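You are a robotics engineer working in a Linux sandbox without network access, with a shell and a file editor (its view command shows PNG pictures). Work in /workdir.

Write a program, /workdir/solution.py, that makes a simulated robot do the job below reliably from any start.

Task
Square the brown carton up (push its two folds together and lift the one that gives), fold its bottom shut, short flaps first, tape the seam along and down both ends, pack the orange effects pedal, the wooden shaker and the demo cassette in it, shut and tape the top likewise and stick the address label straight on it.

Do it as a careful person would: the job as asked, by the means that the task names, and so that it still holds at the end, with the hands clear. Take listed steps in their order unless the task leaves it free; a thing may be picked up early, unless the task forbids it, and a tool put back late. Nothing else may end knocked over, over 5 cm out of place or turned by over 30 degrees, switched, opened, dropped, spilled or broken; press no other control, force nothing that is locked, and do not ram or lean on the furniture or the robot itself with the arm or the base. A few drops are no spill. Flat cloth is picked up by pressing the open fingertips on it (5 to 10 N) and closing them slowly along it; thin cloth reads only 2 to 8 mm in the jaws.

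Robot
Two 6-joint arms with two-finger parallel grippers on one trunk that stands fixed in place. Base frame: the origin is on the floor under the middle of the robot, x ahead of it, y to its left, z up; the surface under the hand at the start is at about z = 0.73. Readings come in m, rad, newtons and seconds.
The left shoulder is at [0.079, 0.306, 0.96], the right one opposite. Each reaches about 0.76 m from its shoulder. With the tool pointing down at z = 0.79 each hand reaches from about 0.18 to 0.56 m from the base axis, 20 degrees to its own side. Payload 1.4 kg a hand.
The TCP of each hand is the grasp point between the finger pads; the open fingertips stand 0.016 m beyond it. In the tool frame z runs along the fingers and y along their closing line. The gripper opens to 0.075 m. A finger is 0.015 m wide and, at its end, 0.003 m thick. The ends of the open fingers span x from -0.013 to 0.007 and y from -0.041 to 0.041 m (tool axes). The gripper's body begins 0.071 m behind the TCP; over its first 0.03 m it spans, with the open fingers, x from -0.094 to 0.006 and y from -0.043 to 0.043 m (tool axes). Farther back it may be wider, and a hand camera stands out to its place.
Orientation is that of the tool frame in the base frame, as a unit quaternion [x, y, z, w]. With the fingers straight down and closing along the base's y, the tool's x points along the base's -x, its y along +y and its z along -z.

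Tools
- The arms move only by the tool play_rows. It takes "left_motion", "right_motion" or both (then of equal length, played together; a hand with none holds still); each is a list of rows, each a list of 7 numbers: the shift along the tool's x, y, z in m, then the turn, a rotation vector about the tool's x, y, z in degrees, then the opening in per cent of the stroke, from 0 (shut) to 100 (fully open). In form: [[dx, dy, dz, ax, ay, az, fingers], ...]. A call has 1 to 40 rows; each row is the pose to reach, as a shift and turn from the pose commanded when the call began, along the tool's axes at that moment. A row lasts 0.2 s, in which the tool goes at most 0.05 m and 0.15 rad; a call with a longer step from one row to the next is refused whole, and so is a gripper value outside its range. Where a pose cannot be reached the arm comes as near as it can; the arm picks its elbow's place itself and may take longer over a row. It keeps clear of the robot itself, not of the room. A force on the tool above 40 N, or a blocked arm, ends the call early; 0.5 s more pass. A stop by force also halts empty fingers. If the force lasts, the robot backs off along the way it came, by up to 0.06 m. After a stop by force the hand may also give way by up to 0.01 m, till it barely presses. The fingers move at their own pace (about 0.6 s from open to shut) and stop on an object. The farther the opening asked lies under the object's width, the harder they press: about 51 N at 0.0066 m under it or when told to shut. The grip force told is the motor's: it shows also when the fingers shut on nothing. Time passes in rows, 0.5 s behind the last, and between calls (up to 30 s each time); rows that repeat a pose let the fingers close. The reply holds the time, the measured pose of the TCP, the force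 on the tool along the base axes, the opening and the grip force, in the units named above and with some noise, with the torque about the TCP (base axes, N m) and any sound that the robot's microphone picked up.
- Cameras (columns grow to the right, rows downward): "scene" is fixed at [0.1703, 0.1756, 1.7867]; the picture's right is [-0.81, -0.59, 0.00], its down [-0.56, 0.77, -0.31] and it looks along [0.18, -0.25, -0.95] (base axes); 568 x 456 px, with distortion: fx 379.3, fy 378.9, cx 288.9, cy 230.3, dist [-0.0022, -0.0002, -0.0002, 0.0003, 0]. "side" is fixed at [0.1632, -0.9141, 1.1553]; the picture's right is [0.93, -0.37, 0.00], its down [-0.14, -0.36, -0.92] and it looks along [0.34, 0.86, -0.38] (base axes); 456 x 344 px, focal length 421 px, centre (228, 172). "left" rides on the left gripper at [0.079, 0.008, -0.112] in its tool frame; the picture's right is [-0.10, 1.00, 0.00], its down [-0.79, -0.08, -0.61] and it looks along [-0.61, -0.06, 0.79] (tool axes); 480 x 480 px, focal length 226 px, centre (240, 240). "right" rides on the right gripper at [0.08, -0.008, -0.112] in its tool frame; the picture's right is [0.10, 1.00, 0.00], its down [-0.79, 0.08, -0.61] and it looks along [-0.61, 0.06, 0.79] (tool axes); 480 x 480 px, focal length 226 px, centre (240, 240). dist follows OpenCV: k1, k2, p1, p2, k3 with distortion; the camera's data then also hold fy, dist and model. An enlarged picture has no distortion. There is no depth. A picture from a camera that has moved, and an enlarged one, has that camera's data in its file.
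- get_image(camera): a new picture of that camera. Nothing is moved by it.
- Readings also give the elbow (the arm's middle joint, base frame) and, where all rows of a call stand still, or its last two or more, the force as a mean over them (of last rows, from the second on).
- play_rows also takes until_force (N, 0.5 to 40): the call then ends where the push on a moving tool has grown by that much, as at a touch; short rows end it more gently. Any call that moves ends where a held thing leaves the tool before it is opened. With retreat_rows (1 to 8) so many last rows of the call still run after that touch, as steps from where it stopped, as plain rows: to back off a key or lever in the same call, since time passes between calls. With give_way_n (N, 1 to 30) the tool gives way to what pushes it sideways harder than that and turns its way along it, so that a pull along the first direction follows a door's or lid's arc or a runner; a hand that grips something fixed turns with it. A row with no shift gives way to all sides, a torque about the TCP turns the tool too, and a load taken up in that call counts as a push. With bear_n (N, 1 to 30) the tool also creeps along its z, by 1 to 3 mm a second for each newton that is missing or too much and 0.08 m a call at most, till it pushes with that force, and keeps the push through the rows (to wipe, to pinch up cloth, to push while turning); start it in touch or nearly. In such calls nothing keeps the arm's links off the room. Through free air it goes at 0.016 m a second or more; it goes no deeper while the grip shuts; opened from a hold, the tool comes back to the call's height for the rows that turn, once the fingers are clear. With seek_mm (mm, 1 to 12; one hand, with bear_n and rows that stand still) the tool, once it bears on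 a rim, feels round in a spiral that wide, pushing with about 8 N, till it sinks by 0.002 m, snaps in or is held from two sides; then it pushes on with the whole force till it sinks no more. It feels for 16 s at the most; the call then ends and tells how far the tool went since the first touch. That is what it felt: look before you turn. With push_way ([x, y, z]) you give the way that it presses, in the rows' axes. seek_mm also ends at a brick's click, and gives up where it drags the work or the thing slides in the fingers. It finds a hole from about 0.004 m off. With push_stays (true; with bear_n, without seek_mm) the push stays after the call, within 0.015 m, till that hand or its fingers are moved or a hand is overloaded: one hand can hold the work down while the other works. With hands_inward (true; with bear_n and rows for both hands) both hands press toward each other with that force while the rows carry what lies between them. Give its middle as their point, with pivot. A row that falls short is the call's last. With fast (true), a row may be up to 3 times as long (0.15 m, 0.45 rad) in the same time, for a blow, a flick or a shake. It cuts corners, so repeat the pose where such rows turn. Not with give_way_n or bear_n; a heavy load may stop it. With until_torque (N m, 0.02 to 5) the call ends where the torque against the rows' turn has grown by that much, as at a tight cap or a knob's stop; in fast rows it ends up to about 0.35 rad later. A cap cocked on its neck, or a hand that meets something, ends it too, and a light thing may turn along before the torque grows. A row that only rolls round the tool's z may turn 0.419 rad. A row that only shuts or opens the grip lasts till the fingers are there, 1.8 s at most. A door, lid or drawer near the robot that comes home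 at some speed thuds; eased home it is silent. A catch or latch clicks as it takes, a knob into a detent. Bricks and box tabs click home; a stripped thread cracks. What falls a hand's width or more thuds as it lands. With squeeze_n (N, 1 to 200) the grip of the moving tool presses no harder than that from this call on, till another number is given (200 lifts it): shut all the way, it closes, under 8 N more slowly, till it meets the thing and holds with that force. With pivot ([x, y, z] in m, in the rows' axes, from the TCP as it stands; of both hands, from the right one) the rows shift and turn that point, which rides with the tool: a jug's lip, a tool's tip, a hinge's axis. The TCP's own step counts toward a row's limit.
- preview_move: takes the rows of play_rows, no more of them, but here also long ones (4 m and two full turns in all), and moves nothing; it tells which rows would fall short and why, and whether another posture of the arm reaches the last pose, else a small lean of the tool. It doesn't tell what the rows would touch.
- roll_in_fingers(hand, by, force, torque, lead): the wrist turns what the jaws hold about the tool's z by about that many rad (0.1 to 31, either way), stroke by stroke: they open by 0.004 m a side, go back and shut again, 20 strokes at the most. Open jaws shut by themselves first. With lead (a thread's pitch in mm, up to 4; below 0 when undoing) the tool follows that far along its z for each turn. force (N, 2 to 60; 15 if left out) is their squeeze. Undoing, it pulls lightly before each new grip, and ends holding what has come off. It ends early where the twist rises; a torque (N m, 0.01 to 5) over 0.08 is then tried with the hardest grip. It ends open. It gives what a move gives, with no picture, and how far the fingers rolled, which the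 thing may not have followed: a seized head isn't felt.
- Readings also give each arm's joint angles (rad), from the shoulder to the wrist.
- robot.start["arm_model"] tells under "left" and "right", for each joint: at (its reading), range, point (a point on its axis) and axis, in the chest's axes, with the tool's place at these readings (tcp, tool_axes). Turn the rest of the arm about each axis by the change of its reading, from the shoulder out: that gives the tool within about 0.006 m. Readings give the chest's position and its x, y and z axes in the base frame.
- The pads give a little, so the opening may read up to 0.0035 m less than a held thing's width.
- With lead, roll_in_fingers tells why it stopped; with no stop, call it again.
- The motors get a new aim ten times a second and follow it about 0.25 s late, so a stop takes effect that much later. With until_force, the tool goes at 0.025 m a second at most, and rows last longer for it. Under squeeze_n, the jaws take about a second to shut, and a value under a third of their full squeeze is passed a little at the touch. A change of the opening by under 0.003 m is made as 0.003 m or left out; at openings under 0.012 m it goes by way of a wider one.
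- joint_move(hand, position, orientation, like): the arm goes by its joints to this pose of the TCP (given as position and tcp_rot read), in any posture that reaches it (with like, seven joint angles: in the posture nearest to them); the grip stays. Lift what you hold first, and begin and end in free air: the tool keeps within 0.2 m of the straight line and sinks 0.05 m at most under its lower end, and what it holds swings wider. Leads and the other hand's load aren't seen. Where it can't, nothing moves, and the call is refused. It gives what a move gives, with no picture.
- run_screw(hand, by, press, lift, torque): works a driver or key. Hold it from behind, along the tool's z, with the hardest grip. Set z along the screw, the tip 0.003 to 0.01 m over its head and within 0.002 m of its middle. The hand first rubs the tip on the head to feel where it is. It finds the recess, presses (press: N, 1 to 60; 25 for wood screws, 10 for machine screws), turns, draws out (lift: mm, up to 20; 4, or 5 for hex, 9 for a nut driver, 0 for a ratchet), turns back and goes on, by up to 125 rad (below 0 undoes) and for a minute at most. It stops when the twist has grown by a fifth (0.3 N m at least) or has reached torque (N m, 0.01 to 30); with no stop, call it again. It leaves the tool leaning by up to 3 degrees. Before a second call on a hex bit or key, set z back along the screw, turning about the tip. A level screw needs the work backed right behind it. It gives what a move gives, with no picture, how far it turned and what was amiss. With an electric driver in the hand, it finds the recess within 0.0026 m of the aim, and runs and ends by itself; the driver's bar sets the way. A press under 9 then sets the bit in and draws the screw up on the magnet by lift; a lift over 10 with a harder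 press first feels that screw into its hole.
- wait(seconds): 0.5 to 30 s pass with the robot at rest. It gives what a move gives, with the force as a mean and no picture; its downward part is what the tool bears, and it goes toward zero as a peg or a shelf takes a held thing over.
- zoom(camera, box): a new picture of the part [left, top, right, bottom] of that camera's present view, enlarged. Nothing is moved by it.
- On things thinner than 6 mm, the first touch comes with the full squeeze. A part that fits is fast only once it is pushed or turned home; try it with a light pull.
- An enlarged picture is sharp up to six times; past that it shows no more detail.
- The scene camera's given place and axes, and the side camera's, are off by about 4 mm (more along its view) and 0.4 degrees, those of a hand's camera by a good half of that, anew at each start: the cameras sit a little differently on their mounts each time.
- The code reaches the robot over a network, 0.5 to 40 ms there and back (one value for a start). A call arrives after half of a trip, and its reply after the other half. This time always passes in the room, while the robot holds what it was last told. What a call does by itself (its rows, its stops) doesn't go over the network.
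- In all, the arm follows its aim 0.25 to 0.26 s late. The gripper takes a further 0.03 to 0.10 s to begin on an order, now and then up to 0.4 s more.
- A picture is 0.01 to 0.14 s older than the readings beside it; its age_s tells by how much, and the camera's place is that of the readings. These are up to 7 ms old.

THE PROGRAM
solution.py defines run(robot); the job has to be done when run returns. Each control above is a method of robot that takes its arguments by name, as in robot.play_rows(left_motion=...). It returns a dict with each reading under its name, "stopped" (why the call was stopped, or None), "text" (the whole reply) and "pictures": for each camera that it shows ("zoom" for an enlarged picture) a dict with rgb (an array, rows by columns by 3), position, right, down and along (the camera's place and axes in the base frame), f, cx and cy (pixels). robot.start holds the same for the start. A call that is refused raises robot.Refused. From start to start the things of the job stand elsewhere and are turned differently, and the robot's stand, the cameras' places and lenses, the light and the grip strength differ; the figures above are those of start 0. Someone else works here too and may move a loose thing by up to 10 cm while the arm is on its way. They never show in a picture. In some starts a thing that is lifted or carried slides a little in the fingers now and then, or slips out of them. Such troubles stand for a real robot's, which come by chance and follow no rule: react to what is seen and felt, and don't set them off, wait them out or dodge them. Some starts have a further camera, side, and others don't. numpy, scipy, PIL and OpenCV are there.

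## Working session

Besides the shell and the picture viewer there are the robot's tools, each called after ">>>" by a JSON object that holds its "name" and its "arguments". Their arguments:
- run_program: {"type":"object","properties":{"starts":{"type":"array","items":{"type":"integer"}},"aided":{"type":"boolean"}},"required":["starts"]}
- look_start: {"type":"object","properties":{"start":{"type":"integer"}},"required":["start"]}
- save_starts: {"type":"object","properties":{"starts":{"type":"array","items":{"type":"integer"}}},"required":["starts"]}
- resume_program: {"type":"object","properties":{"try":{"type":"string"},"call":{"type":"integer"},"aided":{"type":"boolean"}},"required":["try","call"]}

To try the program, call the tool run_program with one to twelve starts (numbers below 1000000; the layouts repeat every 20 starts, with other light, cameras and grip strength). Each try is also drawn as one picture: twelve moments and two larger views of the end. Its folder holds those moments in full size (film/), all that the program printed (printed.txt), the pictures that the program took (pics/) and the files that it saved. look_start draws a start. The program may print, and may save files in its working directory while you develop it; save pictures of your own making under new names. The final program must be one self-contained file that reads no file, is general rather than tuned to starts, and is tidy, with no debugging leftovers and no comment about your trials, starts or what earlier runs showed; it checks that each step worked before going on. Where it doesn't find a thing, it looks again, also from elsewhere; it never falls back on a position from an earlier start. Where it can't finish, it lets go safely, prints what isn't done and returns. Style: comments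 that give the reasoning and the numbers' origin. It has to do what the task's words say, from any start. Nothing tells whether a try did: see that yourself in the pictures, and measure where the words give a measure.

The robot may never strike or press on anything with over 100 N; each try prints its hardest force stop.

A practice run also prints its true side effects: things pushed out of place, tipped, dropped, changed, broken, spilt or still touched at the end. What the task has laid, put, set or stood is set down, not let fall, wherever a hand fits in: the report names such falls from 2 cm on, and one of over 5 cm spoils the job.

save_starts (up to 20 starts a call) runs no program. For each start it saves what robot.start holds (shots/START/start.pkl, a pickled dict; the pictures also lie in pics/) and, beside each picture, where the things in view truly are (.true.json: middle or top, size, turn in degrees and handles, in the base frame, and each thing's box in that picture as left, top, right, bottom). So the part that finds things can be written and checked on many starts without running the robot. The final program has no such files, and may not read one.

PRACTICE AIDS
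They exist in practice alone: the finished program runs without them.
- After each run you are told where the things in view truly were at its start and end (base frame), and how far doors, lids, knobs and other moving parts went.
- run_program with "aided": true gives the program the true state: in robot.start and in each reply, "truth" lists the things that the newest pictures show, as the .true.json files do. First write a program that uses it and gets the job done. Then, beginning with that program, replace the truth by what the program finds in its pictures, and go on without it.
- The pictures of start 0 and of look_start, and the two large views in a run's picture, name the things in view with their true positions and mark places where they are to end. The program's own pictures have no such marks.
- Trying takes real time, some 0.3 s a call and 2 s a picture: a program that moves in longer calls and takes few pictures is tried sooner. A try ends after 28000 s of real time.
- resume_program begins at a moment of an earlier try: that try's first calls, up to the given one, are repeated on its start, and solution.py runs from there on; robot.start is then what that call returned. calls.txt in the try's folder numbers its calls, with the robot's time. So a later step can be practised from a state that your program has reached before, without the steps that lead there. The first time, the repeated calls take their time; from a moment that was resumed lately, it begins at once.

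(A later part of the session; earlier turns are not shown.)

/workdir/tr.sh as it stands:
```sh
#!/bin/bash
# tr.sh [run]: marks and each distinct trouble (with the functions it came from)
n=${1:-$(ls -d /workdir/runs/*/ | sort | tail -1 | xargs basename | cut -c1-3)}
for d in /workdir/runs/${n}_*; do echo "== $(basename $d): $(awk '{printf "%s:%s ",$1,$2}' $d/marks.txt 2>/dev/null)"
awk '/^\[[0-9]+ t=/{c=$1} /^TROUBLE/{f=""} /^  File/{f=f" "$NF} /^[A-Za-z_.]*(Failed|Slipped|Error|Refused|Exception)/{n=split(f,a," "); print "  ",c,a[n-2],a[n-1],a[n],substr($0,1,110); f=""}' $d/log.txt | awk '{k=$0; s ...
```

```bash
cd /workdir && cat src/m_tape.py src/g_things.py
```

```text
from l_fold import *

ROLLER, ROLLER_RADIUS = vec(0.1415, -0.05, 0.029), 0.012  # the roller's middle, in the gun's frame
END = LONG + CARD / 2 + ROLLER_RADIUS  # from the carton's middle to that of a roller on an end wall
LEG = 0.062  # how far down the ends the roller goes; the tape stops about 15 mm short of that
STICK = 6.0  # N on the roller: the tape sticks where it is rolled on with about 4, and the joints' friction takes up to 2
ANCHOR = 13.0  # N on the carton's top keep it from sliding under that, at a friction of 0.3 both above and below
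SIDE = {"left": -1, "right": 1}


def strip(top):
    """The roller's place along the seam and over the top, and the gun's pitch, at the turning points of a strip.

    The tape wraps the roller on one side only, so the gun has to pitch forward as it goes round the carton. On a high
    carton it pitches further, which keeps its handle under the left arm. At 39 degrees its blade meets the last wall.
    """
    return ((-END - 0.02, -0.055, -10), (-END, 0.012, -10), (0.04, 0.012, 25),
            (END, 0.012, np.interp(top, (0.105, 0.179), (62, 78))), (END, -LEG, 50), (END, -LEG, 33), (END + 0.03, -LEG, 45))


def gun_at(frame, top, along, up, pitch):
    """The gun's frame with its roller over the seam, which it follows from right to left."""
    return frame * Pose((-along, 0, top + up), aim(vec(0, -1, 0), vec(sin(pitch), 0, -cos(pitch)))) * Pose(-ROLLER)


def leaning(azimuth, lean, roll):
    """Tool axes that lean from straight down toward an azimuth; at roll 0 the camera is underneath."""
    return aim(heading(azimuth) * sin(lean)[..., None] - UP * cos(lean)[..., None], -UP) @ turn(UP, roll)


def holding(frame, top, lean, yaw=0.0):
    """The open left hand with one fingertip on each long flap."""
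    return frame * tipped(xyz(-0.03, 0, top), leaning(yaw + 0 * lean, lean, 0))


def least_gap(some, others):
    """The gap between two sets of balls, for each of a stack of them."""
    a, b = some[..., :3], others[..., :3]
    square = dot(a, a)[..., None] + dot(b, b)[..., None, :] - 2 * a @ b.swapaxes(-1, -2)
    return (np.sqrt(np.abs(square)) - some[..., 3, None] - others[..., None, :, 3]).min((-1, -2))


def tape_contrast(picture, middles, across):
    """How much redder and how much lighter a strip is at these points than beside it; 1 is the least that tape shows.

    Tape goes 0.7 of the step from card's colour to its roll's (0.2 in deep shade), or shines where it mirrors a lamp.
    Bare card differs by under 0.05 in both. Places that the robot hides are left out.
    """
    pixels = picture.view.pixel((middles[:, None] + np.outer((-0.012, 0.012, -0.042, 0.042), across)).reshape(-1, 3))
    tint, light = log_colour(picture.view.rgb)
    step = vec(*TINTS["tape"]) - TINTS["card"]
    images = (tint @ step / (step @ step) / 0.12, light / 0.12)
    contrast = np.column_stack([sample(image, pixels).reshape(-1, 4) @ vec(1, 1, -1, -1) / 2 for image in images])
    log("tape", np.round(contrast.T, 1).tolist())  #D
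    return contrast[sample(picture.hidden * 1.0, pixels).reshape(-1, 4).max(1) == 0]


class Taper(Folder):
    """Tapes the seam with the tape gun."""

    tape_look = None  # the contrast of the taped seam in the scene camera

    def strip_room(self, frames, top):
        """The right hand's stations for a strip, and the balls that the gun goes through."""
        guns = [gun_at(frames, top, *point) for point in strip(top)]
        balls = np.vstack([block.balls(0.025) for block in self.things["tape gun"].blocks])
        return ([("right", gun * gun_grasp(True), 0.024, []) for gun in guns], np.concatenate([placed(balls, gun) for gun in guns], -2))

    def last_turn(self, frames, top):
        """The gun's frames on its way round the left end, and the right hand's commands for them."""
        guns = [gun_at(frames, top, *point) for point in strip(top)[3:6]]
        return guns, [self.arm["right"].pushing(gun * gun_grasp(True), (GUN_WEIGHT * UP, gun(GUN_MIDDLE)), (force, gun(ROLLER)))
                      for gun, force in zip(guns, (-STICK * UP, STICK * frames.R[..., 0], STICK * frames.R[..., 0]))]

    def anchors(self, frames, top, styles):
        """For each style and frame: the left hand pressing on the far flap, past the gun at the left end; and its ease."""
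        left, (guns, commands) = self.arm["left"], self.last_turn(frames, top)
        balls = np.vstack([block.balls(0.02) for block in self.things["tape gun"].blocks])
        swept = np.concatenate([placed(balls, gun) for gun in guns], -2)
        passing = np.concatenate([self.guard("right", command) for command in commands], -2)
        lid = span((-LONG, LONG), (-SHORT, SHORT), (0, top))
        poses, eases = [], []
        for along, *angles in zip(*styles):
            tool = tipped(vec(-along, 0.04, top), leaning(*angles))
            pose = frames * tool
            room = np.minimum(least_gap(arm_balls(left, left.solve(pose)[0], hand_balls(0.0))[:, 16:], swept),
                              least_gap(self.guard("left", self.pressing("left", pose, -ANCHOR * UP)), passing) - 0.005)
            poses.append(pose)
            # Pressed down near its corner, the carton would swing round that.
            eases.append(np.minimum(self.ease("left", pose, self.fixed(), (), 0.0), room / 0.03) - 10 * max(along - 0.06, 0)
                         - (clearance(placed(hand_balls(0.0)[8:], tool), [lid]) < 0.001))
        return Pose.stack(poses), np.array(eases)

    def anchor(self, top):
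        """Pin the carton down with the left hand and pull against the roller's push, where the robot lets the gun go by."""
        frame = self.carton.frame
        styles = grid((0.03, 0.045, 0.06, 0.075, 0.09), np.arange(-60, -14, 15), (55, 65), np.arange(-90, 1, 30))
        poses, eases = self.anchors(Pose.stack([frame]), top, styles)
        for k in np.argsort(-eases[:, 0])[[0, 1, 2, 4, 7, 11, 16, 22]]:
            pose = poses[k, 0]
            command = self.pressing("left", pose, -ANCHOR * UP - 2.5 * frame.R[:, 0])
            log("anchor", np.round(eases[k], 2), np.array(styles)[:, k])  #D
            self.travel("left", pose.moved(0.025 * UP), self.obstacles())
            if self.allowed({"left": [command] * 4, "right": [self.cmd["right"]] + self.last_turn(frame, top)[1]}):
                return self.move({"left": [pose, command]}, speed=0.08, hold=1)
        self.park("left", self.obstacles())

    def seal(self):
        """Tape the seam, and once more if there are bare places."""
        strips = 0
        while not (self.carton.flaps.min() == 90 and self.taped()):
            strips += 1
            if strips > 3:
                raise Failed("the tape does not cover the seam")
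            try:
                self.tape()
            except Slipped:
                self.lift_off("left")
                self.lost("right")
            self.track()

    def seam_contrast(self):
        seam = self.carton.frame(xyz(np.linspace(-0.097, 0.097, 17), 0, self.carton.top()))
        across = self.carton.frame.R[:, 1]
        sides = np.vstack([seam + 0.045 * across, seam - 0.045 * across])
        self.clear_view(sides, self.obstacles())
        return tape_contrast(self.look("scene", sides), seam, across)

    def taped(self):
        """Whether there is tape on the whole seam, and 40 mm down both ends."""
        frame, seam = self.carton.frame, self.seam_contrast()
        self.tape_look, shown = np.median(seam, 0), list(seam)
        for hand, side in SIDE.items():
            leg = frame(xyz(side * (LONG + CARD / 2), 0, self.carton.top() - vec(0.034, 0.04, 0.046)))
            self.face(hand, leg.mean(0), side * frame.R[:, 0])
            # An end may lie in deep shade, where a third of the contrast has to do; the mean takes the grain out.
            contrast = tape_contrast(self.look(hand), leg, frame.R[:, 1])
            shown += [3 * contrast.mean(0)] if len(contrast) else []
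            self.park(hand, self.obstacles(), np.vstack(self.carton.shape()))
        return all(np.abs(contrast).max() > 1 for contrast in shown)

    def tape(self):
        carton = self.carton
        top = carton.top()
        stations, swept = self.strip_room(Pose.stack([carton.frame]), top)
        self.arrange(stations, 0.0, swept)
        self.park("left", self.obstacles())
        self.fetch(self.things["tape gun"], uses(self.things["tape gun"]))
        rest, tool = self.last_seen, self.held["right"][1]
        self.travel("right", self.bearing_load("right", gun_at(carton.frame, top, -END - 0.04, 0, -10) * tool), self.obstacles(), 0.15)
        self.check_hold("right")
        self.hold_shut(top)
        self.first_end(top)
        # The tape keeps the flaps shut from here on, and the roller's own pressure keeps the carton in its place.
        carton.reshape(flaps=np.full(4, 90.0), colours=("card", "tape"))
        self.lift_off("left", -0.5 * carton.frame.R[:, 0])
        self.move({"left": [0.0]})
        self.park("left", self.obstacles() + [Cloud("gun", swept[0])])
        self.second_end(top)
        self.lift_off("left")
        self.park("left", self.obstacles(), np.vstack(carton.shape()))
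        self.put("right", rest)

    def lift_off(self, hand, aside=0.0):
        now = self.pose(hand)
        self.move({hand: [now, now.moved(0.04 * (UP + aside))]}, speed=0.07)

    def hold_shut(self, top):
        """Press both long flaps down with the left hand, which also keeps the carton from sliding under the roller.

        Each flap takes 6.5 N near its edge. The less the hand leans, the harder it can press.
        """
        carton = self.carton
        lean, yaw = grid(np.arange(20, 66, 5), np.arange(-30, 31, 10))
        poses = holding(carton.frame, top, lean, yaw)
        ease = self.rate([("left", poses.moved(rise * UP), 0.06, [carton.body()]) for rise in (0, 0.06)], self.obstacles(carton)[1:])
        pose = poses[int((np.minimum(3 * ease, 1) - np.abs(yaw) / 100 - lean / 50).argmax())]
        log("holder", round(ease.max(), 2), np.round(pose.R[:, 2] @ carton.frame.R, 2))  #D
        push = 0.2 * carton.frame.R[:, 0] - UP
        self.reach("left", pose.moved(0.08 * UP), 0.06)
        self.move({"left": [pose.moved(0.045 * UP), self.pressing("left", pose.moved(0.02 * UP), 8 * push), 0.04]}, speed=0.06, hold=2)
        for share in (0.8, 1):
            # A hand that the flaps still hold up lags by that much more.
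            high = max(self.tip("left")[2] - BENCH - top - 0.006, 0)
            self.move({"left": self.pressing("left", pose.moved(share * high * UP), 16 * push)}, speed=0.03, hold=2)
        peek(self, f"held {carton.frame.inv()(self.tip('left'))} {self.force('left')}")  #D

    def roller(self, top):
        """Where the roller is: along the seam, and over the top."""
        x, _, z = self.carton.frame.inv()((self.pose("right") * self.held["right"][1].inv())(ROLLER))
        return -x, z - top

    def roll(self, top, along, up, pitch, forward=0.0, down=0.0, hold=1):
        """Bring the roller to a place and have it push there with these forces; returns where it has got to."""
        frame, tool = self.carton.frame, self.held["right"][1]
        gun = gun_at(frame, top, along, up, pitch)
        command = self.bearing_load("right", gun * tool, (-forward * frame.R[:, 0] - down * UP, gun(ROLLER)))
        self.move({"right": command}, speed=0.04, spin=15, hold=hold)
        self.check_hold("right")
        log(now(self), "roll", np.round([along * 1000, up * 1000, pitch, forward, down]), np.round(1000 * frame.inv()((self.pose("right") * tool.inv())(ROLLER)) * (-1, 1, 1) - (0, 0, 1000 * top)), np.round((self.force("right") + 4.3 * UP) @ frame.R))  #D
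        return self.roller(top)

    def first_end(self, top):
        """Roll the tape up the right end and onto the top."""
        self.roll(top, *strip(top)[0])
        # Where the roller meets the wall tells where the carton is, as the gun lies in the hand.
        wall = -END
        self.carton.frame *= Pose((wall - self.roll(top, wall + 0.002, -LEG, -10, 2.5, hold=2)[0], 0, 0))
        self.roll(top, wall, -LEG, -10, STICK)
        self.roll(top, wall, 0, -10, STICK)
        peek(self, "leg", self.carton.frame(LONG, 0, top - 0.03), 0.09)  #D
        # Under pressure the roller would snap over the edge and run on loose, so it is set down anew just behind it.
        self.roll(top, wall, 0.004, -10, 0, hold=0)
        for along in wall + vec(0.02, 0.025, 0.03):
            self.roll(top, along - 0.008, 0.024, -10, hold=0)
            self.roll(top, along, 0.018, -10, hold=0)
            level = self.roll(top, along, ROLLER_RADIUS, -10, 0.1, STICK + 1)[1]
            if level > 0.003:
                break
        else:
            level = ROLLER_RADIUS  # with the tape stuck on, the only way out is to go on and cut it
        self.roll(top, -0.04, level, -8, 0.6, STICK + 1, hold=2)
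        peek(self, "first end", self.carton.frame(LONG, 0, top - 0.03), 0.09)  #D

    def second_end(self, top):
        """Roll on along the seam and down the left end, and cut the tape."""
        level, steep, u = self.roller(top)[1], strip(top)[3][2], self.carton.frame.R[:, 0]
        for along, pitch in ((0.02, 15), (0.05, 35), (0.07, 55), (0.085, steep)):
            along, level = self.roll(top, along, level, pitch, 0.6, STICK + 1, hold=2)
        peek(self, "top")  #D
        self.anchor(top)
        peek(self, f"anchor {self.carton.frame.inv()(self.tip('left'))} {self.force('left')}")  #D
        for along in np.arange(along + 0.006, END + 0.015, 0.006):
            wall, up = self.roll(top, along, level, steep, 0.6, STICK if along < LONG else 4)
            if up < level - 0.008:
                break
        wall = max(wall, END - 0.006)
        level -= ROLLER_RADIUS
        wall = self.roll(top, wall, level - 0.009, steep, -1.5)[0]
        for down, pitch in ((0.009, steep), (0.035, (steep + 50) / 2), (LEG, 50)):
            self.roll(top, wall, level - down, pitch, -STICK, 0.6)
        peek(self, f"second end {self.carton.frame.inv()(self.tip('left'))} {self.force('left')}")  #D
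        wall, up = self.roller(top)
        for pitch in (42, 33):
            self.roll(top, wall, up, pitch, -3, hold=2)
        self.roll(top, wall + 0.035, up, 45)
        peek(self, "cut")  #D
from f_look import *


def disc(x, y, radius, z0, z1):
    rim = vec(x, y, 0) + radius * heading(np.arange(0, 360, 15))
    return np.vstack([rim + z0 * UP, rim + z1 * UP])


def upright(length, width, height):
    return span((-length / 2, length / 2), (-width / 2, width / 2), (0, height))


def place_of(frame):
    return np.r_[frame.p[:2], bearing(frame.R[:, 0])]


class Thing:
    """A rigid thing, known by its colours and its shape. Its frame has z up and lies on the bench.

    The first colour is its own mark; the others are further ones, or what its edges blur into.
    `hulls` are the convex parts that have these colours, `blocks` all that it fills.
    """

    def __init__(self, name, colours, hulls, blocks):
        self.name, self.colours, self.hulls, self.blocks = name, colours, hulls, blocks
        self.frame = self.home = None  # where it is (None in a hand or in the carton), and where it was first seen

    def shape(self, frame=None):
        return [(frame or self.frame)(hull) for hull in self.hulls]

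    def solid(self, frame=None):
        return [block.within(frame or self.frame, self.name) for block in self.blocks]

    def middle(self):
        return np.vstack(self.shape()).mean(0)

    def evidence(self, picture, ignore):
        """Evidence of the thing's colours, with its print and knobs filled in and the `ignore` hulls left out."""
        evidence = picture.evidence(*self.colours)
        if ignore:
            evidence = evidence * (silhouette(picture.view, ignore) == 0)
        inside = ndimage.binary_fill_holes(evidence > 0) & (picture.evidence("bench") <= 0)
        return np.where(inside, np.abs(evidence), evidence)

    def fit(self, pictures, guess, ignore=(), steps=(0.012, 0.012, 10), rounds=3):
        """The best place near `guess` (x, y, degrees), and how well it matches in the best picture."""
        maps = [self.evidence(picture, ignore) for picture in pictures]

        def score(place):
            shape = self.shape(flat_pose(*place))
            return sum(covered(picture.view, evidence, shape) for picture, evidence in zip(pictures, maps))

        place = best_fit(score, guess, steps, rounds)
        shape = self.shape(flat_pose(*place))
        return place, max(agreement(picture.view, evidence, shape) for picture, evidence in zip(pictures, maps))

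    def candidates(self, picture, allowed, ignore=()):
        """(place, match) wherever the picture may show the thing, the best first; allowed(point) limits the search."""
        view, evidence, found = picture.view, self.evidence(picture, ignore), []
        middle, mark = np.vstack(self.hulls).mean(0), picture.evidence(self.colours[0]) > 0
        for pixels in blobs(ndimage.binary_opening(evidence > 0), 12)[:25]:
            point = view.hit(pixels.mean(0), BENCH + middle[2])
            if not allowed(point) or mark[pixels[:, 1], pixels[:, 0]].mean() < 0.08:
                continue
            places = [np.r_[(point - turn(UP, angle) @ middle)[:2], angle] for angle in range(0, 360, 20)]
            shapes = [self.shape(flat_pose(*place)) for place in places]
            if 0.2 < len(pixels) / (silhouette(view, shapes[0]).sum() + 1) < 4:
                scores = np.array([covered(view, evidence, shape) for shape in shapes])
                peaks = np.flatnonzero(scores == ndimage.maximum_filter1d(scores, 5, mode="wrap"))
                fits = [self.fit([picture], places[k], ignore, rounds=2) for k in peaks[np.argsort(-scores[peaks])[:2]]]
                found.append(max(fits, key=lambda fit: covered(view, evidence, self.shape(flat_pose(*fit[0])))))
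        return sorted(found, key=lambda pair: -pair[1])

    def hints(self, picture, allowed, ignore=()):
        """Points where a coarse picture has specks of the thing's own colour, the largest first."""
        mark = (picture.evidence(self.colours[0]) > 0) & (self.evidence(picture, ignore) != 0)
        points = [picture.view.hit(pixels.mean(0), BENCH + 0.03) for pixels in blobs(ndimage.binary_dilation(mark, iterations=2), 30)]
        return [point for point in points if allowed(point)]


class Flap:
    """A flap of the standing carton: the middle of its hinge, its wall's outward normal, the hinge's direction."""

    def __init__(self, hinge, out):
        self.hinge, self.out, self.along = hinge, out, np.cross(UP, out)

    def direction(self, angle):
        """From the hinge to the free edge, with the flap folded inward by this angle."""
        return np.multiply.outer(cos(angle), UP) - np.multiply.outer(sin(angle), self.out)

    def normal(self, angle):
        return self.direction(angle - 90)

    def point(self, angle, radius, off=0.0):
        return self.hinge + radius * self.direction(angle) + off * self.normal(angle)


class Carton(Thing):
    """The carton: flat, lying on a long wall with its open end toward the robot, or standing with that end up.

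    Its frame has x along the long walls, to the right. It lies under the lower wall's middle, or the standing
    carton's. The sides are 0 and 1 (short; left and right) and 2 and 3 (long; lower or near, and upper or far).
    """

    def __init__(self):
        super().__init__("carton", ("card",), FLAT, [])
        # The angle between the walls; those of the flaps at the end being worked on, and how many of them have been
        # folded; whether the other end is shut.
        self.reshape(stance="flat", shear=88.0, flaps=np.zeros(4), folded=0, sealed=False)

    def depth(self):
        """From the middle of the walls to the end that isn't being worked on."""
        return RIM + (CARD / 2 if self.sealed else FLAP)

    def panels(self, shear=None, flaps=None):
        """In the carton's frame: the four walls, the four flaps, and those of the other end."""
        shear, flaps = self.shear if shear is None else shear, self.flaps if flaps is None else flaps
        across, tube = heading(shear), Pose(self.depth() * UP)
        if self.stance != "standing":
            tube = Pose((SHORT * across[0], 0, SHORT * across[1] + CARD / 2), turn(vec(1, 0, 0), 90))
        sides = [(s * vec(LONG, 0, 0), s * across, SHORT, LOW_RIM, 0.071) for s in (-1, 1)]
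        sides += [(s * SHORT * across, -s * vec(1, 0, 0), LONG, RIM, 0.103) for s in (-1, 1)]
        walls, ends = [], ([], [])
        for (middle, along, half, rim, flap_half), angle in zip(sides, flaps):
            out = np.cross(along, UP)
            walls.append(Block("wall", tube * Pose(middle, np.column_stack([out, along, UP])), (CARD, 2 * half, 2 * rim)))
            for end, way, bend in zip(ends, (UP, -UP), (angle, 90.0 * self.sealed)):
                line = way * cos(bend) - out * sin(bend)
                frame = Pose(middle + rim * way + FLAP / 2 * line, np.column_stack([np.cross(along, line), along, line]))
                end.append(Block("flap", tube * frame, (CARD, 2 * flap_half, FLAP)))
        return walls + ends[0] + ends[1]

    def reshape(self, **state):
        self.__dict__.update(state)
        self.hulls = FLAT if self.stance == "flat" else [panel.corners() for panel in self.panels()]
        points = np.vstack(self.hulls)
        self.blocks = [span(*np.column_stack([points.min(0), points.max(0)]))]

    def parts(self, which=range(8), **state):
        """Some of the panels, in the base frame."""
        panels = self.panels(**state)
        return [panels[k].within(self.frame) for k in which]

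    def top(self):
        """The standing carton's height with its flaps shut."""
        return self.depth() + RIM + CARD / 2

    def body(self):
        return upright(2 * LONG + CARD, 2 * SHORT + CARD, self.top()).within(self.frame, "carton")

    def flap(self, side, frame=None):
        wall = self.panels()[side].within(frame or self.frame)
        return Flap(wall.frame(0, 0, wall.half[2]), wall.frame.R[:, 0])

    def track(self, picture, ignore):
        """Fit place and shear to a picture, near where they were; returns how well that matches."""
        if self.stance == "flat":
            place, match = self.fit([picture], place_of(self.frame), ignore)
        else:
            evidence = self.evidence(picture, ignore)

            def shape(x, flaps=None):
                return [flat_pose(*x[:3])(panel.corners()) for panel in self.panels(x[3], flaps)]

            x = best_fit(lambda x: covered(picture.view, evidence, shape(x)), np.r_[place_of(self.frame), self.shear],
                         (0.02, 0.02, 8, 8 * (not self.sealed)), 4)
            place, match = x[:3], agreement(picture.view, evidence, shape(x))
            flaps = self.flaps
            if match < 0.93 and self.stance == "standing" and 0 < flaps.sum() < 360:
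                # A flap may not stand as its fold should have left it.
                bent = np.flatnonzero(flaps)

                def angles(values):
                    return np.bincount(bent, np.clip(values, 1, 90), 4)

                flaps = angles(best_fit(lambda values: covered(picture.view, evidence, shape(x, angles(values))), flaps[bent], 25 + 0 * bent))
                match = agreement(picture.view, evidence, shape(x, flaps))
            if match > 0.8:
                self.reshape(shear=x[3], flaps=flaps)
        if match > 0.8:
            self.frame = flat_pose(*place)
        return match

    def guesses(self, picture, stances, allowed, ignore):
        """(match, a carton) for each of these stances on each large patch of card in a picture."""
        view, evidence = picture.view, self.evidence(picture, ignore)
        patches = [pixels for pixels in blobs(ndimage.binary_opening(evidence > 0, iterations=2), 2000)
                   if allowed(view.hit(pixels.mean(0), BENCH + 0.08))]
        for pixels, stance in itertools.product(patches[:2], stances):
            other = copy.copy(self)
            other.reshape(stance=stance, shear=85.0)
            corners = np.vstack(other.hulls)
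            # An open tube shows only thin walls, which fit nothing but their very place; its outline leads there.
            outline = cv2.fillConvexPoly(np.full_like(evidence, -1), cv2.convexHull(pixels.astype(np.int32)), 1)

            def score(place):
                return covered(view, outline, [flat_pose(*place)(corners)])

            point = view.hit(cv2.convexHull(pixels.astype(np.int32))[:, 0].mean(0), BENCH + corners[:, 2].mean())
            places = [np.r_[(point - turn(UP, angle) @ corners.mean(0))[:2], angle] for angle in range(-165, 0, 15)]
            other.frame = flat_pose(*best_fit(score, max(places, key=score), (0.03, 0.03, 10), 2))
            yield other.track(picture, ignore), other


def the_things():
    """The things of the job, with their sizes as measured on pictures. The long side of each is its x."""
    pedal = Thing("effects pedal", ("orange", "tape", "yellow"), [upright(0.092, 0.039, 0.031).corners()], [upright(0.092, 0.04, 0.039)])
    bar = np.array([(x, 0.0185 * cos(a), 0.018 + 0.0185 * sin(a)) for x in (-0.05, 0.05) for a in range(0, 360, 15)])
    bar[:, 1:] = np.clip((bar[:, 1:] - (0, 0.018)) * 1.13, -0.018, 0.018) + (0, 0.018)  # a square with round corners
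    shaker = Thing("shaker", ("wood", "card"), [bar], [upright(0.1, 0.036, 0.036)])
    box = upright(0.109, 0.017, 0.07)
    cassette = Thing("cassette", ("blue", "yellow"), [box.corners()], [box])
    # The tape gun lies on its side, its handle toward -x and its roller at the far end.
    handle = span((-0.153, -0.023), (-0.029, -0.005), (0.013, 0.045))
    gun = Thing("tape gun", ("red", "tape", "orange"), [disc(0.036, 0.009, 0.054, 0.005, 0.053), handle.corners()],
                [handle, span((-0.018, 0.09), (-0.045, 0.063), (0, 0.058)), span((0.09, 0.155), (-0.065, -0.005), (0, 0.058))])
    # The label lies on its feeder, 75 mm high, and stands out 23 mm over the front (toward -x).
    sheet = span((-0.057, 0.057), (-0.038, 0.038), (0.0745, 0.0755))
    label = Thing("label", ("white",), [sheet.corners()], [span((-0.034, 0.086), (-0.06, 0.06), (0, 0.075)), sheet])
    return {thing.name: thing for thing in (Carton(), pedal, cassette, gun, label, shaker)}


class Ground:
    """The bench seen from above on a 5 mm grid: its extent, and what else stands on it."""

    STEP = 0.005

    def __init__(self, picture, known):
        xs, ys = np.meshgrid(np.arange(0, 1, self.STEP), np.arange(-0.9, 0.7, self.STEP), indexing="ij")
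        self.points = np.stack([xs, ys, 0 * xs + BENCH], -1)
        pixels = picture.view.pixel(self.points).astype(np.float32)

        def from_above(mask):
            return cv2.remap(mask.astype(np.uint8), pixels[..., 0], pixels[..., 1], cv2.INTER_NEAREST) > 0

        green = ndimage.binary_opening(from_above(picture.evidence("bench") > 0), iterations=2)
        patches = blobs(green, 400)
        self.rim = cv2.convexHull(np.vstack([self.at(patch) for patch in patches]))[:, 0].astype(float)
        mine = cv2.dilate(silhouette(picture.view, known), np.ones((7, 7), np.uint8)) if known else 0
        unknown = ~green & from_above(~picture.hidden & (mine == 0)) & (self.depth(self.points) > 0.01)
        white = ndimage.binary_closing(from_above(picture.evidence("white") > 0) & unknown, iterations=3)
        self.blocks = [self.sign(self.at(patch)) for patch in blobs(ndimage.binary_opening(white, iterations=2), 500)]
        for patch in blobs(ndimage.binary_opening(unknown & ~ndimage.binary_fill_holes(white), iterations=1), 20):
            (x, y), size, angle = cv2.minAreaRect(self.at(patch))
            if len(patch) < 6000 and not any(block.distance(vec(x, y, BENCH)) < 0.1 for block in self.blocks if block.name == "sign"):
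                # The parts of other jobs are low: none of those within reach is over 6 cm.
                self.blocks.append(upright(size[0] + self.STEP, size[1] + self.STEP, 0.06).within(flat_pose(x, y, angle), "part"))

    def at(self, patch):
        return self.points[patch[:, 1], patch[:, 0], :2].astype(np.float32)

    @staticmethod
    def sign(points):
        """An instruction sheet that stands on its longest edge facing the robot: 0.3 m high, leaning back 30 degrees."""
        rim = cv2.approxPolyDP(cv2.convexHull(points), 0.012, True)[:, 0].astype(float)
        sides = np.roll(rim, -1, 0) - rim
        k = int(np.argmax(-sides[:, 1]))
        frame = flat_pose(*(rim[k] + sides[k] / 2), bearing(sides[k]) + 90)
        width = np.linalg.norm(sides[k]) / 2 + 0.01
        return span((0, 0.15), (-width, width), (-0.05, 0.31)).within(frame * Pose(R=turn(vec(0, 1, 0), 30)), "sign")

    def depth(self, points):
        """How far points lie inside the bench's rim."""
        sides = unit(np.roll(self.rim, -1, 0) - self.rim)
        inward = np.stack([-sides[:, 1], sides[:, 0]], -1)
        return (points[..., :2] @ inward.T - dot(self.rim, inward)).min(-1)
```

```bash
cd /workdir && cat src/c_space.py src/h_survey.py; ./tr.sh 093
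```

```text
from b_body import *

TIP = 0.016  # the fingertips stand this far beyond the TCP
CUBE = np.array(list(itertools.product((-1.0, 1.0), repeat=3)))


def tipped(point, R):
    """The TCP pose that puts the fingertips' end at `point`."""
    return Pose(point - TIP * R[..., 2], R)


def by_tip(point, along, camera_side):
    return tipped(point, aim(along, camera_side))


def hand_balls(opening):
    """The gripper as balls (x, y, z, radius) in the tool frame, for an opening in m. The fingertips come first."""
    balls = []
    # A finger is a wedge: flat on the camera's side, widening toward -x, thickening outward.
    for back, width, thick in ((0.003, 0.010, 0.003), (0.012, 0.020, 0.005), (0.024, 0.031, 0.007),
                               (0.038, 0.043, 0.013), (0.052, 0.056, 0.020), (0.066, 0.078, 0.026),
                               (0.082, 0.102, 0.030)):
        r = thick / 2
        balls += [(x, side * (opening / 2 + r), TIP - back, r) for side in (-1, 1)
                  for x in np.linspace(0.007 - r, 0.007 - width + r, 2 if back < 0.02 else 4)]
    balls += [(x, y, -0.088, 0.014) for x in (-0.007, -0.032, -0.057, -0.082) for y in (-0.03, 0.03)]
    balls += [(x, 0, -0.088, 0.014) for x in (-0.007, -0.044, -0.082)]
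    balls += [(-0.08, 0, -0.11, 0.016)] + [(-0.044, 0, z, 0.031) for z in (-0.115, -0.14, -0.166)]
    balls += [(x, 0, -0.127, 0.010) for x in (0.0, 0.02, 0.04, 0.06)] + [(0.085, 0, -0.126, 0.022)]
    return np.array(balls)


# The robot keeps its hands off its own body by a coarser shape. These balls were fitted to what preview_move refuses.
GUARD = np.array([(-0.027, 0, -0.038, 0.087), (-0.037, 0, -0.065, 0.096), (0.088, 0, -0.122, 0.041)])


def sized(points, radii):
    return np.concatenate([points, np.broadcast_to(np.asarray(radii, float)[..., None], points.shape[:-1] + (1,))], -1)


def placed(balls, pose):
    return sized(pose(balls[:, :3]), balls[:, 3])


def arm_balls(arm, q, carried):
    """Balls in the base frame: first those `carried` in the tool frame, then the arm's links."""
    pose, points, _ = arm.chain(q)
    shoulder, elbow, pitch, yaw = (points[..., i, :] for i in (1, 2, 3, 4))
    wrist = pose(arm.wrist)
    motor = unit(yaw - wrist)  # the wrist yaw motor sits beside the hand, on its axis
    links = [(elbow + (pitch - elbow) * s, 0.045 - 0.008 * s) for s in np.linspace(0, 1, 7)]
    links += [(shoulder + (elbow - shoulder) * s, 0.04) for s in (0.5, 0.75)]
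    links += [(wrist + motor * 0.055, 0.036), ((wrist + pitch) / 2 + motor * 0.045, 0.034)]
    links = sized(np.stack([p for p, _ in links], -2), [r for _, r in links])
    return np.concatenate([placed(carried, pose), links], -2)


class Block:
    """A box that stands for a thing the arms must keep off."""

    def __init__(self, name, frame, size):
        self.name, self.frame, self.half = name, frame, np.array(size, float) / 2

    def distance(self, points):
        d = np.abs((points - self.frame.p) @ self.frame.R) - self.half
        outside = np.maximum(d, 0)
        return np.sqrt(dot(outside, outside)) + np.minimum(d.max(-1), 0)

    def corners(self):
        return self.frame(CUBE * self.half)

    def within(self, parent, name=None):
        """This block, given in the frame `parent`, in the frame that `parent` is given in."""
        return Block(name or self.name, parent * self.frame, 2 * self.half)

    def balls(self, radius):
        """The box's shell as balls of this radius, in the parent frame."""
        inner = np.maximum(self.half - 0.8 * radius, 0)
        axes = [np.linspace(-h, h, int(np.ceil(h / radius * 1.2)) + 1) for h in inner]
        points = xyz(*grid(*axes))
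        return sized(self.frame(points[(np.abs(points) >= inner - 1e-9).any(-1)]), radius)


def span(xs, ys, zs, name=""):
    """The block between these limits."""
    limits = np.array([xs, ys, zs], float)
    return Block(name, Pose(limits.mean(1)), np.ptp(limits, axis=1))


class Cloud:
    """Balls as an obstacle: the other arm and what it holds."""

    def __init__(self, name, balls):
        radii = np.ceil(balls[:, 3] / 0.004 - 0.25) * 0.004  # a few sizes, each with its search tree
        self.name, self.trees = name, [(KDTree(balls[radii == radius, :3]), radius) for radius in np.unique(radii)]

    def distance(self, points):
        return np.min([tree.query(points)[0] - radius for tree, radius in self.trees], 0)


def gaps(balls, obstacles):
    """Each ball's gap to the nearest obstacle, up to 0.1 m."""
    least = np.full(balls.shape[:-1], 0.1)
    flat = balls.reshape(-1, 4)
    low, high = flat[:, :3].min(0), flat[:, :3].max(0)
    for thing in obstacles:
        if thing.distance((low + high) / 2) < np.linalg.norm(high - low) / 2 + 0.1:
            least = np.minimum(least, thing.distance(balls[..., :3]) - balls[..., 3])
    return least


def clearance(balls, obstacles):
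    return gaps(balls, obstacles).min(-1)


def orientations(most=70, step=10, rolls=24):
    """A grid of tool axes that lean up to `most` degrees from straight down."""
    leans = [turn(heading(azimuth), lean) for lean in np.arange(0, most + 1, step)
             for azimuth in np.linspace(0, 360, max(1, round(360 * sin(lean) / step)), endpoint=False)]
    upright = aim(-UP, heading(np.arange(rolls) * 360 / rolls))
    return (np.array(leans)[:, None] @ upright).reshape(-1, 3, 3)


def smoothest(options, weight=0.25):
    """One of the (poses, scores) for each station, such that the worst score is high and the turns are small."""
    cost, back = None, []
    for k, (poses, scores) in enumerate(options):
        own = np.exp(-4 * scores)
        if k:
            before = options[k - 1][0].R.reshape(-1, 9)
            angle = np.arccos(np.clip((poses.R.reshape(-1, 9) @ before.T - 1) / 2, -1, 1))
            total = cost + weight * angle ** 2 * (1 + (angle / 0.6) ** 4)
            back.append(total.argmin(1))
            own = own + total.min(1)
        cost = own
    chosen = [int(cost.argmin())]
    for table in reversed(back):
        chosen.insert(0, int(table[chosen[0]]))
    return [o[0][i] for o, i in zip(options, chosen)], min(o[1][i] for o, i in zip(options, chosen))


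def find_way(start, goal, free, low, high, rng):
    """A list of joint angles from start to goal with `free` straight moves between them (two growing trees)."""
    if free(start, goal):
        return [start, goal]
    trees = [([start], [None]), ([goal], [None])]
    for k in range(600):
        (nodes, parents), (others, _) = trees[k % 2], trees[1 - k % 2]
        middle = start + (goal - start) * rng.random()
        target = np.clip(middle + rng.normal(size=6) * vec(0.6, 0.6, 0.6, 0.6, 0.5, 0.6) * (0.5 + k / 200), low, high)
        near = int(np.linalg.norm(np.array(nodes) - target, axis=1).argmin())
        step = target - nodes[near]
        new = nodes[near] + step * min(1, 0.6 / np.linalg.norm(step))
        if not free(nodes[near], new):
            continue
        nodes.append(new)
        parents.append(near)
        meet = int(np.linalg.norm(np.array(others) - new, axis=1).argmin())
        if free(new, others[meet]):
            halves = []
            for (points, links), i in zip(trees, (len(nodes) - 1, meet)[::1 - 2 * (k % 2)]):
                halves.append([])
                while i is not None:
                    halves[-1].append(points[i])
                    i = links[i]
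            way = halves[0][::-1] + halves[1]
            short = [way[0]]
            while len(way) > 1:
                way = way[next(i for i in range(len(way) - 1, 0, -1) if i == 1 or free(way[0], way[i])):]
                short.append(way[0])
            return short
    return None


class Mover(Body):
    """A body that knows what stands around it and plans its moves."""

    def __init__(self, robot):
        super().__init__(robot)
        self.load = {h: np.zeros((0, 4)) for h in HANDS}  # what each hand holds, as balls in the tool frame
        self.rng = np.random.default_rng(0)
        x, z = self.arm["left"].base[[0, 2]]
        # The plate that carries the arms, the mast between them and the arms' pedestals.
        self.trunk = [Block("plate", Pose((x - 0.045, 0, z - 0.07)), (0.23, 0.76, 0.03)),
                      Block("mast", Pose((x - 0.09, 0, z + 0.4)), (0.12, 0.12, 0.9))]
        self.trunk += [Block("pedestal", Pose(self.arm[h].base - 0.02 * UP), (0.08, 0.08, 0.12)) for h in HANDS]
        self.core = [span((-0.2, x + 0.078), (-0.4, 0.4), (0, z - 0.117))]  # what GUARD has to stay off
        self.core += [Block("pedestal", Pose(self.arm[h].base - 0.02 * UP), (0.055, 0.055, 0.09)) for h in HANDS]

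    def carried(self, hand, opening=None):
        opening = self.grip[hand] if opening is None else opening
        return np.vstack([hand_balls(opening), self.load[hand]])

    def guard(self, hand, command):
        """An arm as the robot takes it when it keeps the two apart: as commanded and read, fingers open, links 14 mm thicker.

        That agrees with preview_move to about 15 mm.
        """
        balls = arm_balls(self.read[hand], self.arm[hand].solve(command)[0], hand_balls(0.075)[np.r_[0:48:3, 48:68]])
        balls[..., -11:, 3] += 0.014
        return balls

    def other(self, hand):
        """The other arm as an obstacle."""
        h = HANDS[hand == "left"]
        return Cloud(h + " arm", np.vstack([arm_balls(self.arm[h], self.joints(h), self.carried(h))[20:],
                                            placed(self.guard(h, self.cmd[h]), self.arm[hand].mount)]))

    def ease(self, hand, poses, far, near=(), opening=None):
        """How well poses suit the arm: 1 with 0.35 rad to every joint's stop and 3 cm of room, 0 at the limit.

        What the fingers work on is `near`: to that, the gap need only grow with the distance from their tips.
        """
        q, margin = self.arm[hand].solve(poses)
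        balls = arm_balls(self.arm[hand], q, self.carried(hand, opening))
        room = np.minimum(clearance(balls, list(far) + self.trunk), clearance(placed(GUARD, poses), self.core)) / 0.03
        back = np.linalg.norm(balls[..., 8:, :3] - poses(0, 0, TIP)[..., None, :], axis=-1)
        close = (gaps(balls[..., 8:, :], near) / np.minimum(0.3 * back, 0.025)).min(-1)
        return np.minimum(np.minimum(room, close), margin / 0.35)

    def options(self, hand, poses, far, near=(), opening=None, liking=0.0):
        """The reachable ones of these poses and their scores, for `smoothest`."""
        reach = self.arm[hand].solve(poses)[1]
        keep = reach >= min(0.05, np.sort(reach)[-min(8, len(reach))])
        return poses[keep], np.minimum(self.ease(hand, poses[keep], far, near, opening), 1.2) + (liking + 0 * reach)[keep]

    def travel(self, hand, goal, obstacles, speed=0.24):
        """Take a hand to a pose through free air, 3 cm clear of everything where its ends allow that."""
        arm, carried = self.arm[hand], self.carried(hand, max(self.width(hand), self.grip[hand]))
        obstacles = list(obstacles) + self.trunk + [self.other(hand)]
        (start, _), (end, margin) = arm.solve(self.cmd[hand]), arm.solve(goal)
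        if margin < -0.02:
            raise Failed(f"the {hand} arm does not reach its goal")

        def room(q):
            return np.minimum(clearance(arm_balls(arm, q, carried), obstacles),
                              clearance(placed(GUARD, arm.chain(q)[0]), self.core) + 0.015)

        ends = np.array([start, end])
        tight = room(ends)

        def between(a, b, step):
            return np.linspace(a, b, int(np.abs(b - a).max() / step) + 2)

        for wanted in (0.03, 0.015):
            def free(a, b):
                q = between(a, b, 0.05)
                away = np.abs(q[:, None] - ends).max(-1)
                need = np.minimum((tight - 0.003 + 0.06 * away).min(-1), wanted)
                return (room(q) >= need).all()

            way = find_way(start, end, free, arm.low + 0.05, arm.high - 0.05, self.rng)
            if way:
                break
        else:
            raise Failed(f"no free way for the {hand} arm")
        fine = arm.chain(np.vstack([between(a, b, 0.01)[1:] for a, b in zip(way, way[1:])]))[0]
        poses = [self.cmd[hand]]
        for k in range(1, len(fine.p)):
            far, angle = poses[-1].gap(fine[k])
            if far > 0.2 * speed or angle > 0.14:
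                poses.append(fine[k - 1])
        self.glide({hand: poses[1:] + [goal]}, speed=0.25, spin=42)
from g_things import *

BENCH_TOP = span((0.0, 1.2), (-1.0, 1.0), (BENCH - 0.3, BENCH), "bench")
# Before the things are known, the arms keep above all that may lie on the bench.
UNKNOWN = span((0.0, 1.2), (-1.0, 1.0), (BENCH - 0.3, BENCH + 0.09), "low things")
# The part of the bench on which the job's things may lie.
WORK_AREA = np.array([(x, y, BENCH) for x in np.linspace(0.25, 0.65, 6) for y in np.linspace(-0.55, 0.25, 11)])


def around(point, radius):
    return point + radius * heading(np.arange(0, 360, 45))


class Surveyor(Looker):
    """A robot that finds the job's things and keeps track of them."""

    def __init__(self, robot):
        super().__init__(robot)
        self.things = the_things()
        self.carton = self.things["carton"]
        self.ground = Ground(self.develop("scene", self.lens["scene"]), [])

    def on_bench(self, *but):
        return [thing for thing in self.things.values() if thing.frame is not None and thing not in but]

    def obstacles(self, *but):
        """All that the arms must keep off, but for the things named."""
        return [BENCH_TOP] + self.ground.blocks + [block for thing in self.on_bench(*but) for block in thing.solid()]

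    def face(self, hand, point, normal):
        """Show a point to the hand's camera, as nearly from along `normal` as there is room for."""
        poses, ease = self.showing(hand, point, self.obstacles())
        way = np.linalg.norm(self.arm[hand].solve(poses)[0] - self.joints(hand), axis=1)
        score = np.minimum(4 * ease, 2) + 2 * unit((poses * CAMERA[hand]).p - point) @ normal - 0.1 * way
        self.move({hand: [0.0]})
        self.travel(hand, poses[int(score.argmax())], self.obstacles())
        self.wait()

    def possible(self, point):
        """Whether one of the job's things can be at this point: on the bench, within reach, not in a sign."""
        signs = [block for block in self.ground.blocks if block.name == "sign"]
        reach = min(np.linalg.norm(point - arm.base) for arm in self.arm.values())
        return self.ground.depth(point) > -0.02 and reach < 0.78 and point[1] < 0.35 and clearance(sized(point, 0)[None], signs) > 0

    def search(self, thing, obstacles):
        """Find a thing with the scene camera: where it was, where its colour shows, and then all over the bench."""
        others = [hull for other in self.on_bench(thing) for hull in other.shape()]
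        radius = 0.07 + np.ptp(np.vstack(thing.hulls), axis=0).max() / 2

        def spots():
            if thing.frame is not None:
                self.clear_view(np.vstack(thing.shape()), obstacles)
                yield thing.middle()
            self.clear_view(WORK_AREA, obstacles)
            yield from thing.hints(self.look(), self.possible, others)[:10]
            yield from (vec(x, y, BENCH) for x in (0.22, 0.37, 0.52, 0.67) for y in np.arange(-0.55, 0.3, 0.16))

        for spot in spots():
            found = thing.candidates(self.look("scene", around(spot, radius)), self.possible, others)
            if found and found[0][1] > 0.5:
                close = self.look("scene", np.vstack(thing.shape(flat_pose(*found[0][0]))))
                place, match = thing.fit([close], found[0][0], others, (0.005, 0.005, 4))
                if match > 0.65:
                    thing.frame = flat_pose(*place)
                    return True
        return False

    def search_by_hand(self, thing, obstacles):
        """Look for a thing with the hands' cameras, which see behind what hides it from the scene camera."""
        others = [hull for other in self.on_bench(thing) for hull in other.shape()]
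        spots = [] if thing.frame is None else [thing.middle()]
        for spot in spots + [vec(0.4, y, BENCH) for y in (-0.15, 0.1, -0.4)]:
            hand = HANDS[int(spot[1] < -0.05)]
            for pose in self.viewpoints(hand, spot, obstacles + [UNKNOWN], 3):
                self.travel(hand, pose, obstacles + [UNKNOWN])
                self.wait()
                picture = self.look(hand)
                found = thing.candidates(picture, self.possible, others)
                if found and found[0][1] > 0.6:
                    thing.frame = flat_pose(*thing.fit([picture], found[0][0], others, (0.005, 0.005, 4))[0])
                    return True
            self.park(hand, obstacles + [UNKNOWN])
        return False

    def find(self, thing, obstacles=None):
        obstacles = self.obstacles() if obstacles is None else obstacles
        if not (self.search(thing, obstacles) or self.search_by_hand(thing, obstacles)):
            raise Failed(f"the {thing.name} is not to be seen")
        # Carton and label look the same when turned half round; the one lies with x to the right, the other with x ahead.
        if thing is self.carton and thing.frame.R[1, 0] > 0 or thing.name == "label" and thing.frame.R[0, 0] < 0:
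            thing.frame = thing.frame.turned(UP, 180, thing.middle())

    def track(self, *stances):
        """Look where the carton has got to. If it isn't as expected, it may also be in one of these other stances."""
        carton = self.carton
        others = [hull for other in self.on_bench(carton) for hull in other.shape()]

        def close_look():
            self.clear_view(np.vstack([np.vstack(carton.shape())[::3], carton.middle()]), self.obstacles())
            points = np.vstack([around(corner, 0.04) for corner in carton.solid()[0].corners()])
            return carton.track(self.look("scene", points), others)

        if close_look() > 0.93:
            return
        self.clear_view(WORK_AREA, self.obstacles())
        wide = self.look("scene", around(carton.middle(), 0.38))
        guesses = [(carton.track(wide, others), carton), *carton.guesses(wide, (carton.stance,) + stances, self.possible, others)]
        carton.__dict__.update(max(guesses, key=lambda guess: guess[0])[1].__dict__)
        if close_look() < 0.82:
            raise Failed("the carton does not lie or stand as it should")

    def survey(self):
        """Calibrate arms and cameras on the flat carton, then find everything."""
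        flat = self.carton
        for h in HANDS:
            self.park(h, [UNKNOWN] + self.ground.blocks, WORK_AREA)
        self.move({h: [0.0] for h in HANDS})
        self.ground = Ground(self.look(), [])
        rough = [UNKNOWN] + self.ground.blocks
        for _ in range(3):
            self.find(flat, rough)
            before, shots = flat.frame, []
            for h in HANDS:
                for pose in self.viewpoints(h, flat.middle(), rough, 6):
                    self.travel(h, pose, rough)
                    self.wait()
                    shots.append((h, self.joints(h), self.look(h)))
                self.park(h, rough, WORK_AREA)
            self.find(flat, rough)
            if before.gap(flat.frame)[0] > 0.004:
                continue  # someone has moved it in between
            shots.append(("scene", None, self.look("scene", np.vstack(flat.shape()))))
            told = {h: self.read[h].chain(self.arm[h].solve(self.cmd[h])[0])[0] for h in HANDS}
            place, share = self.calibrate(place_of(flat.frame), shots)
            self.cmd = {h: self.correction(h, self.read[h].solve(told[h])[0]) * told[h] for h in HANDS}
            if share > 0.5:
                break
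        else:
            raise Failed("the cameras could not be calibrated")
        flat.frame = flat_pose(*place)
        for thing in list(self.things.values())[1:]:
            self.find(thing, rough)
            thing.home = thing.frame
        self.clear_view(WORK_AREA, rough)
        self.ground = Ground(self.look(), [block.corners() for thing in self.on_bench() for block in thing.solid()])
== 093_start0: survey:66 square:123 stand:133 close1:245 seal1:337 turn:360 pedal:386 shaker:405 
   [394 pack fetch shift a_base.Failed: the cassette can't be moved
== 093_start15: survey:67 square:140 stand:151 close1:262 seal1:355 turn:377 
   [376 pack fetch shift a_base.Failed: the effects pedal can't be moved
== 093_start18: survey:69 
   [79 clearance gaps _amin ValueError: zero-size array to reduction operation minimum which has no identity
== 093_start19: survey:66 square:122 stand:132 close1:240 seal1:333 turn:356 pedal:375 shaker:425 
   [414 pack fetch shift a_base.Failed: the cassette can't be moved
== 093_start2: survey:65 square:145 
   [144 stand stand_up arrange a_base.Failed: there is no room for the hands
== 093_start4: survey:66 square:104 stand:115 close1:226 
   [278 travel travel glide a_base.Failed: a move was stopped: stopped in row 21 (left hand): the force on the tool passed its limit at 49
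   [293 seal tape arrange a_base.Failed: there is no room for the hands
== 093_start8: survey:65 square:120 stand:131 close1:231 seal1:320 turn:348 pedal:367 shaker:405 
   [394 pack fetch shift a_base.Failed: the cassette can't be moved
== 093_start9: survey:67 square:108 stand:118 close1:227 seal1:318 
   [334 stand stand_up arrange a_base.Failed: there is no room for the hands
```

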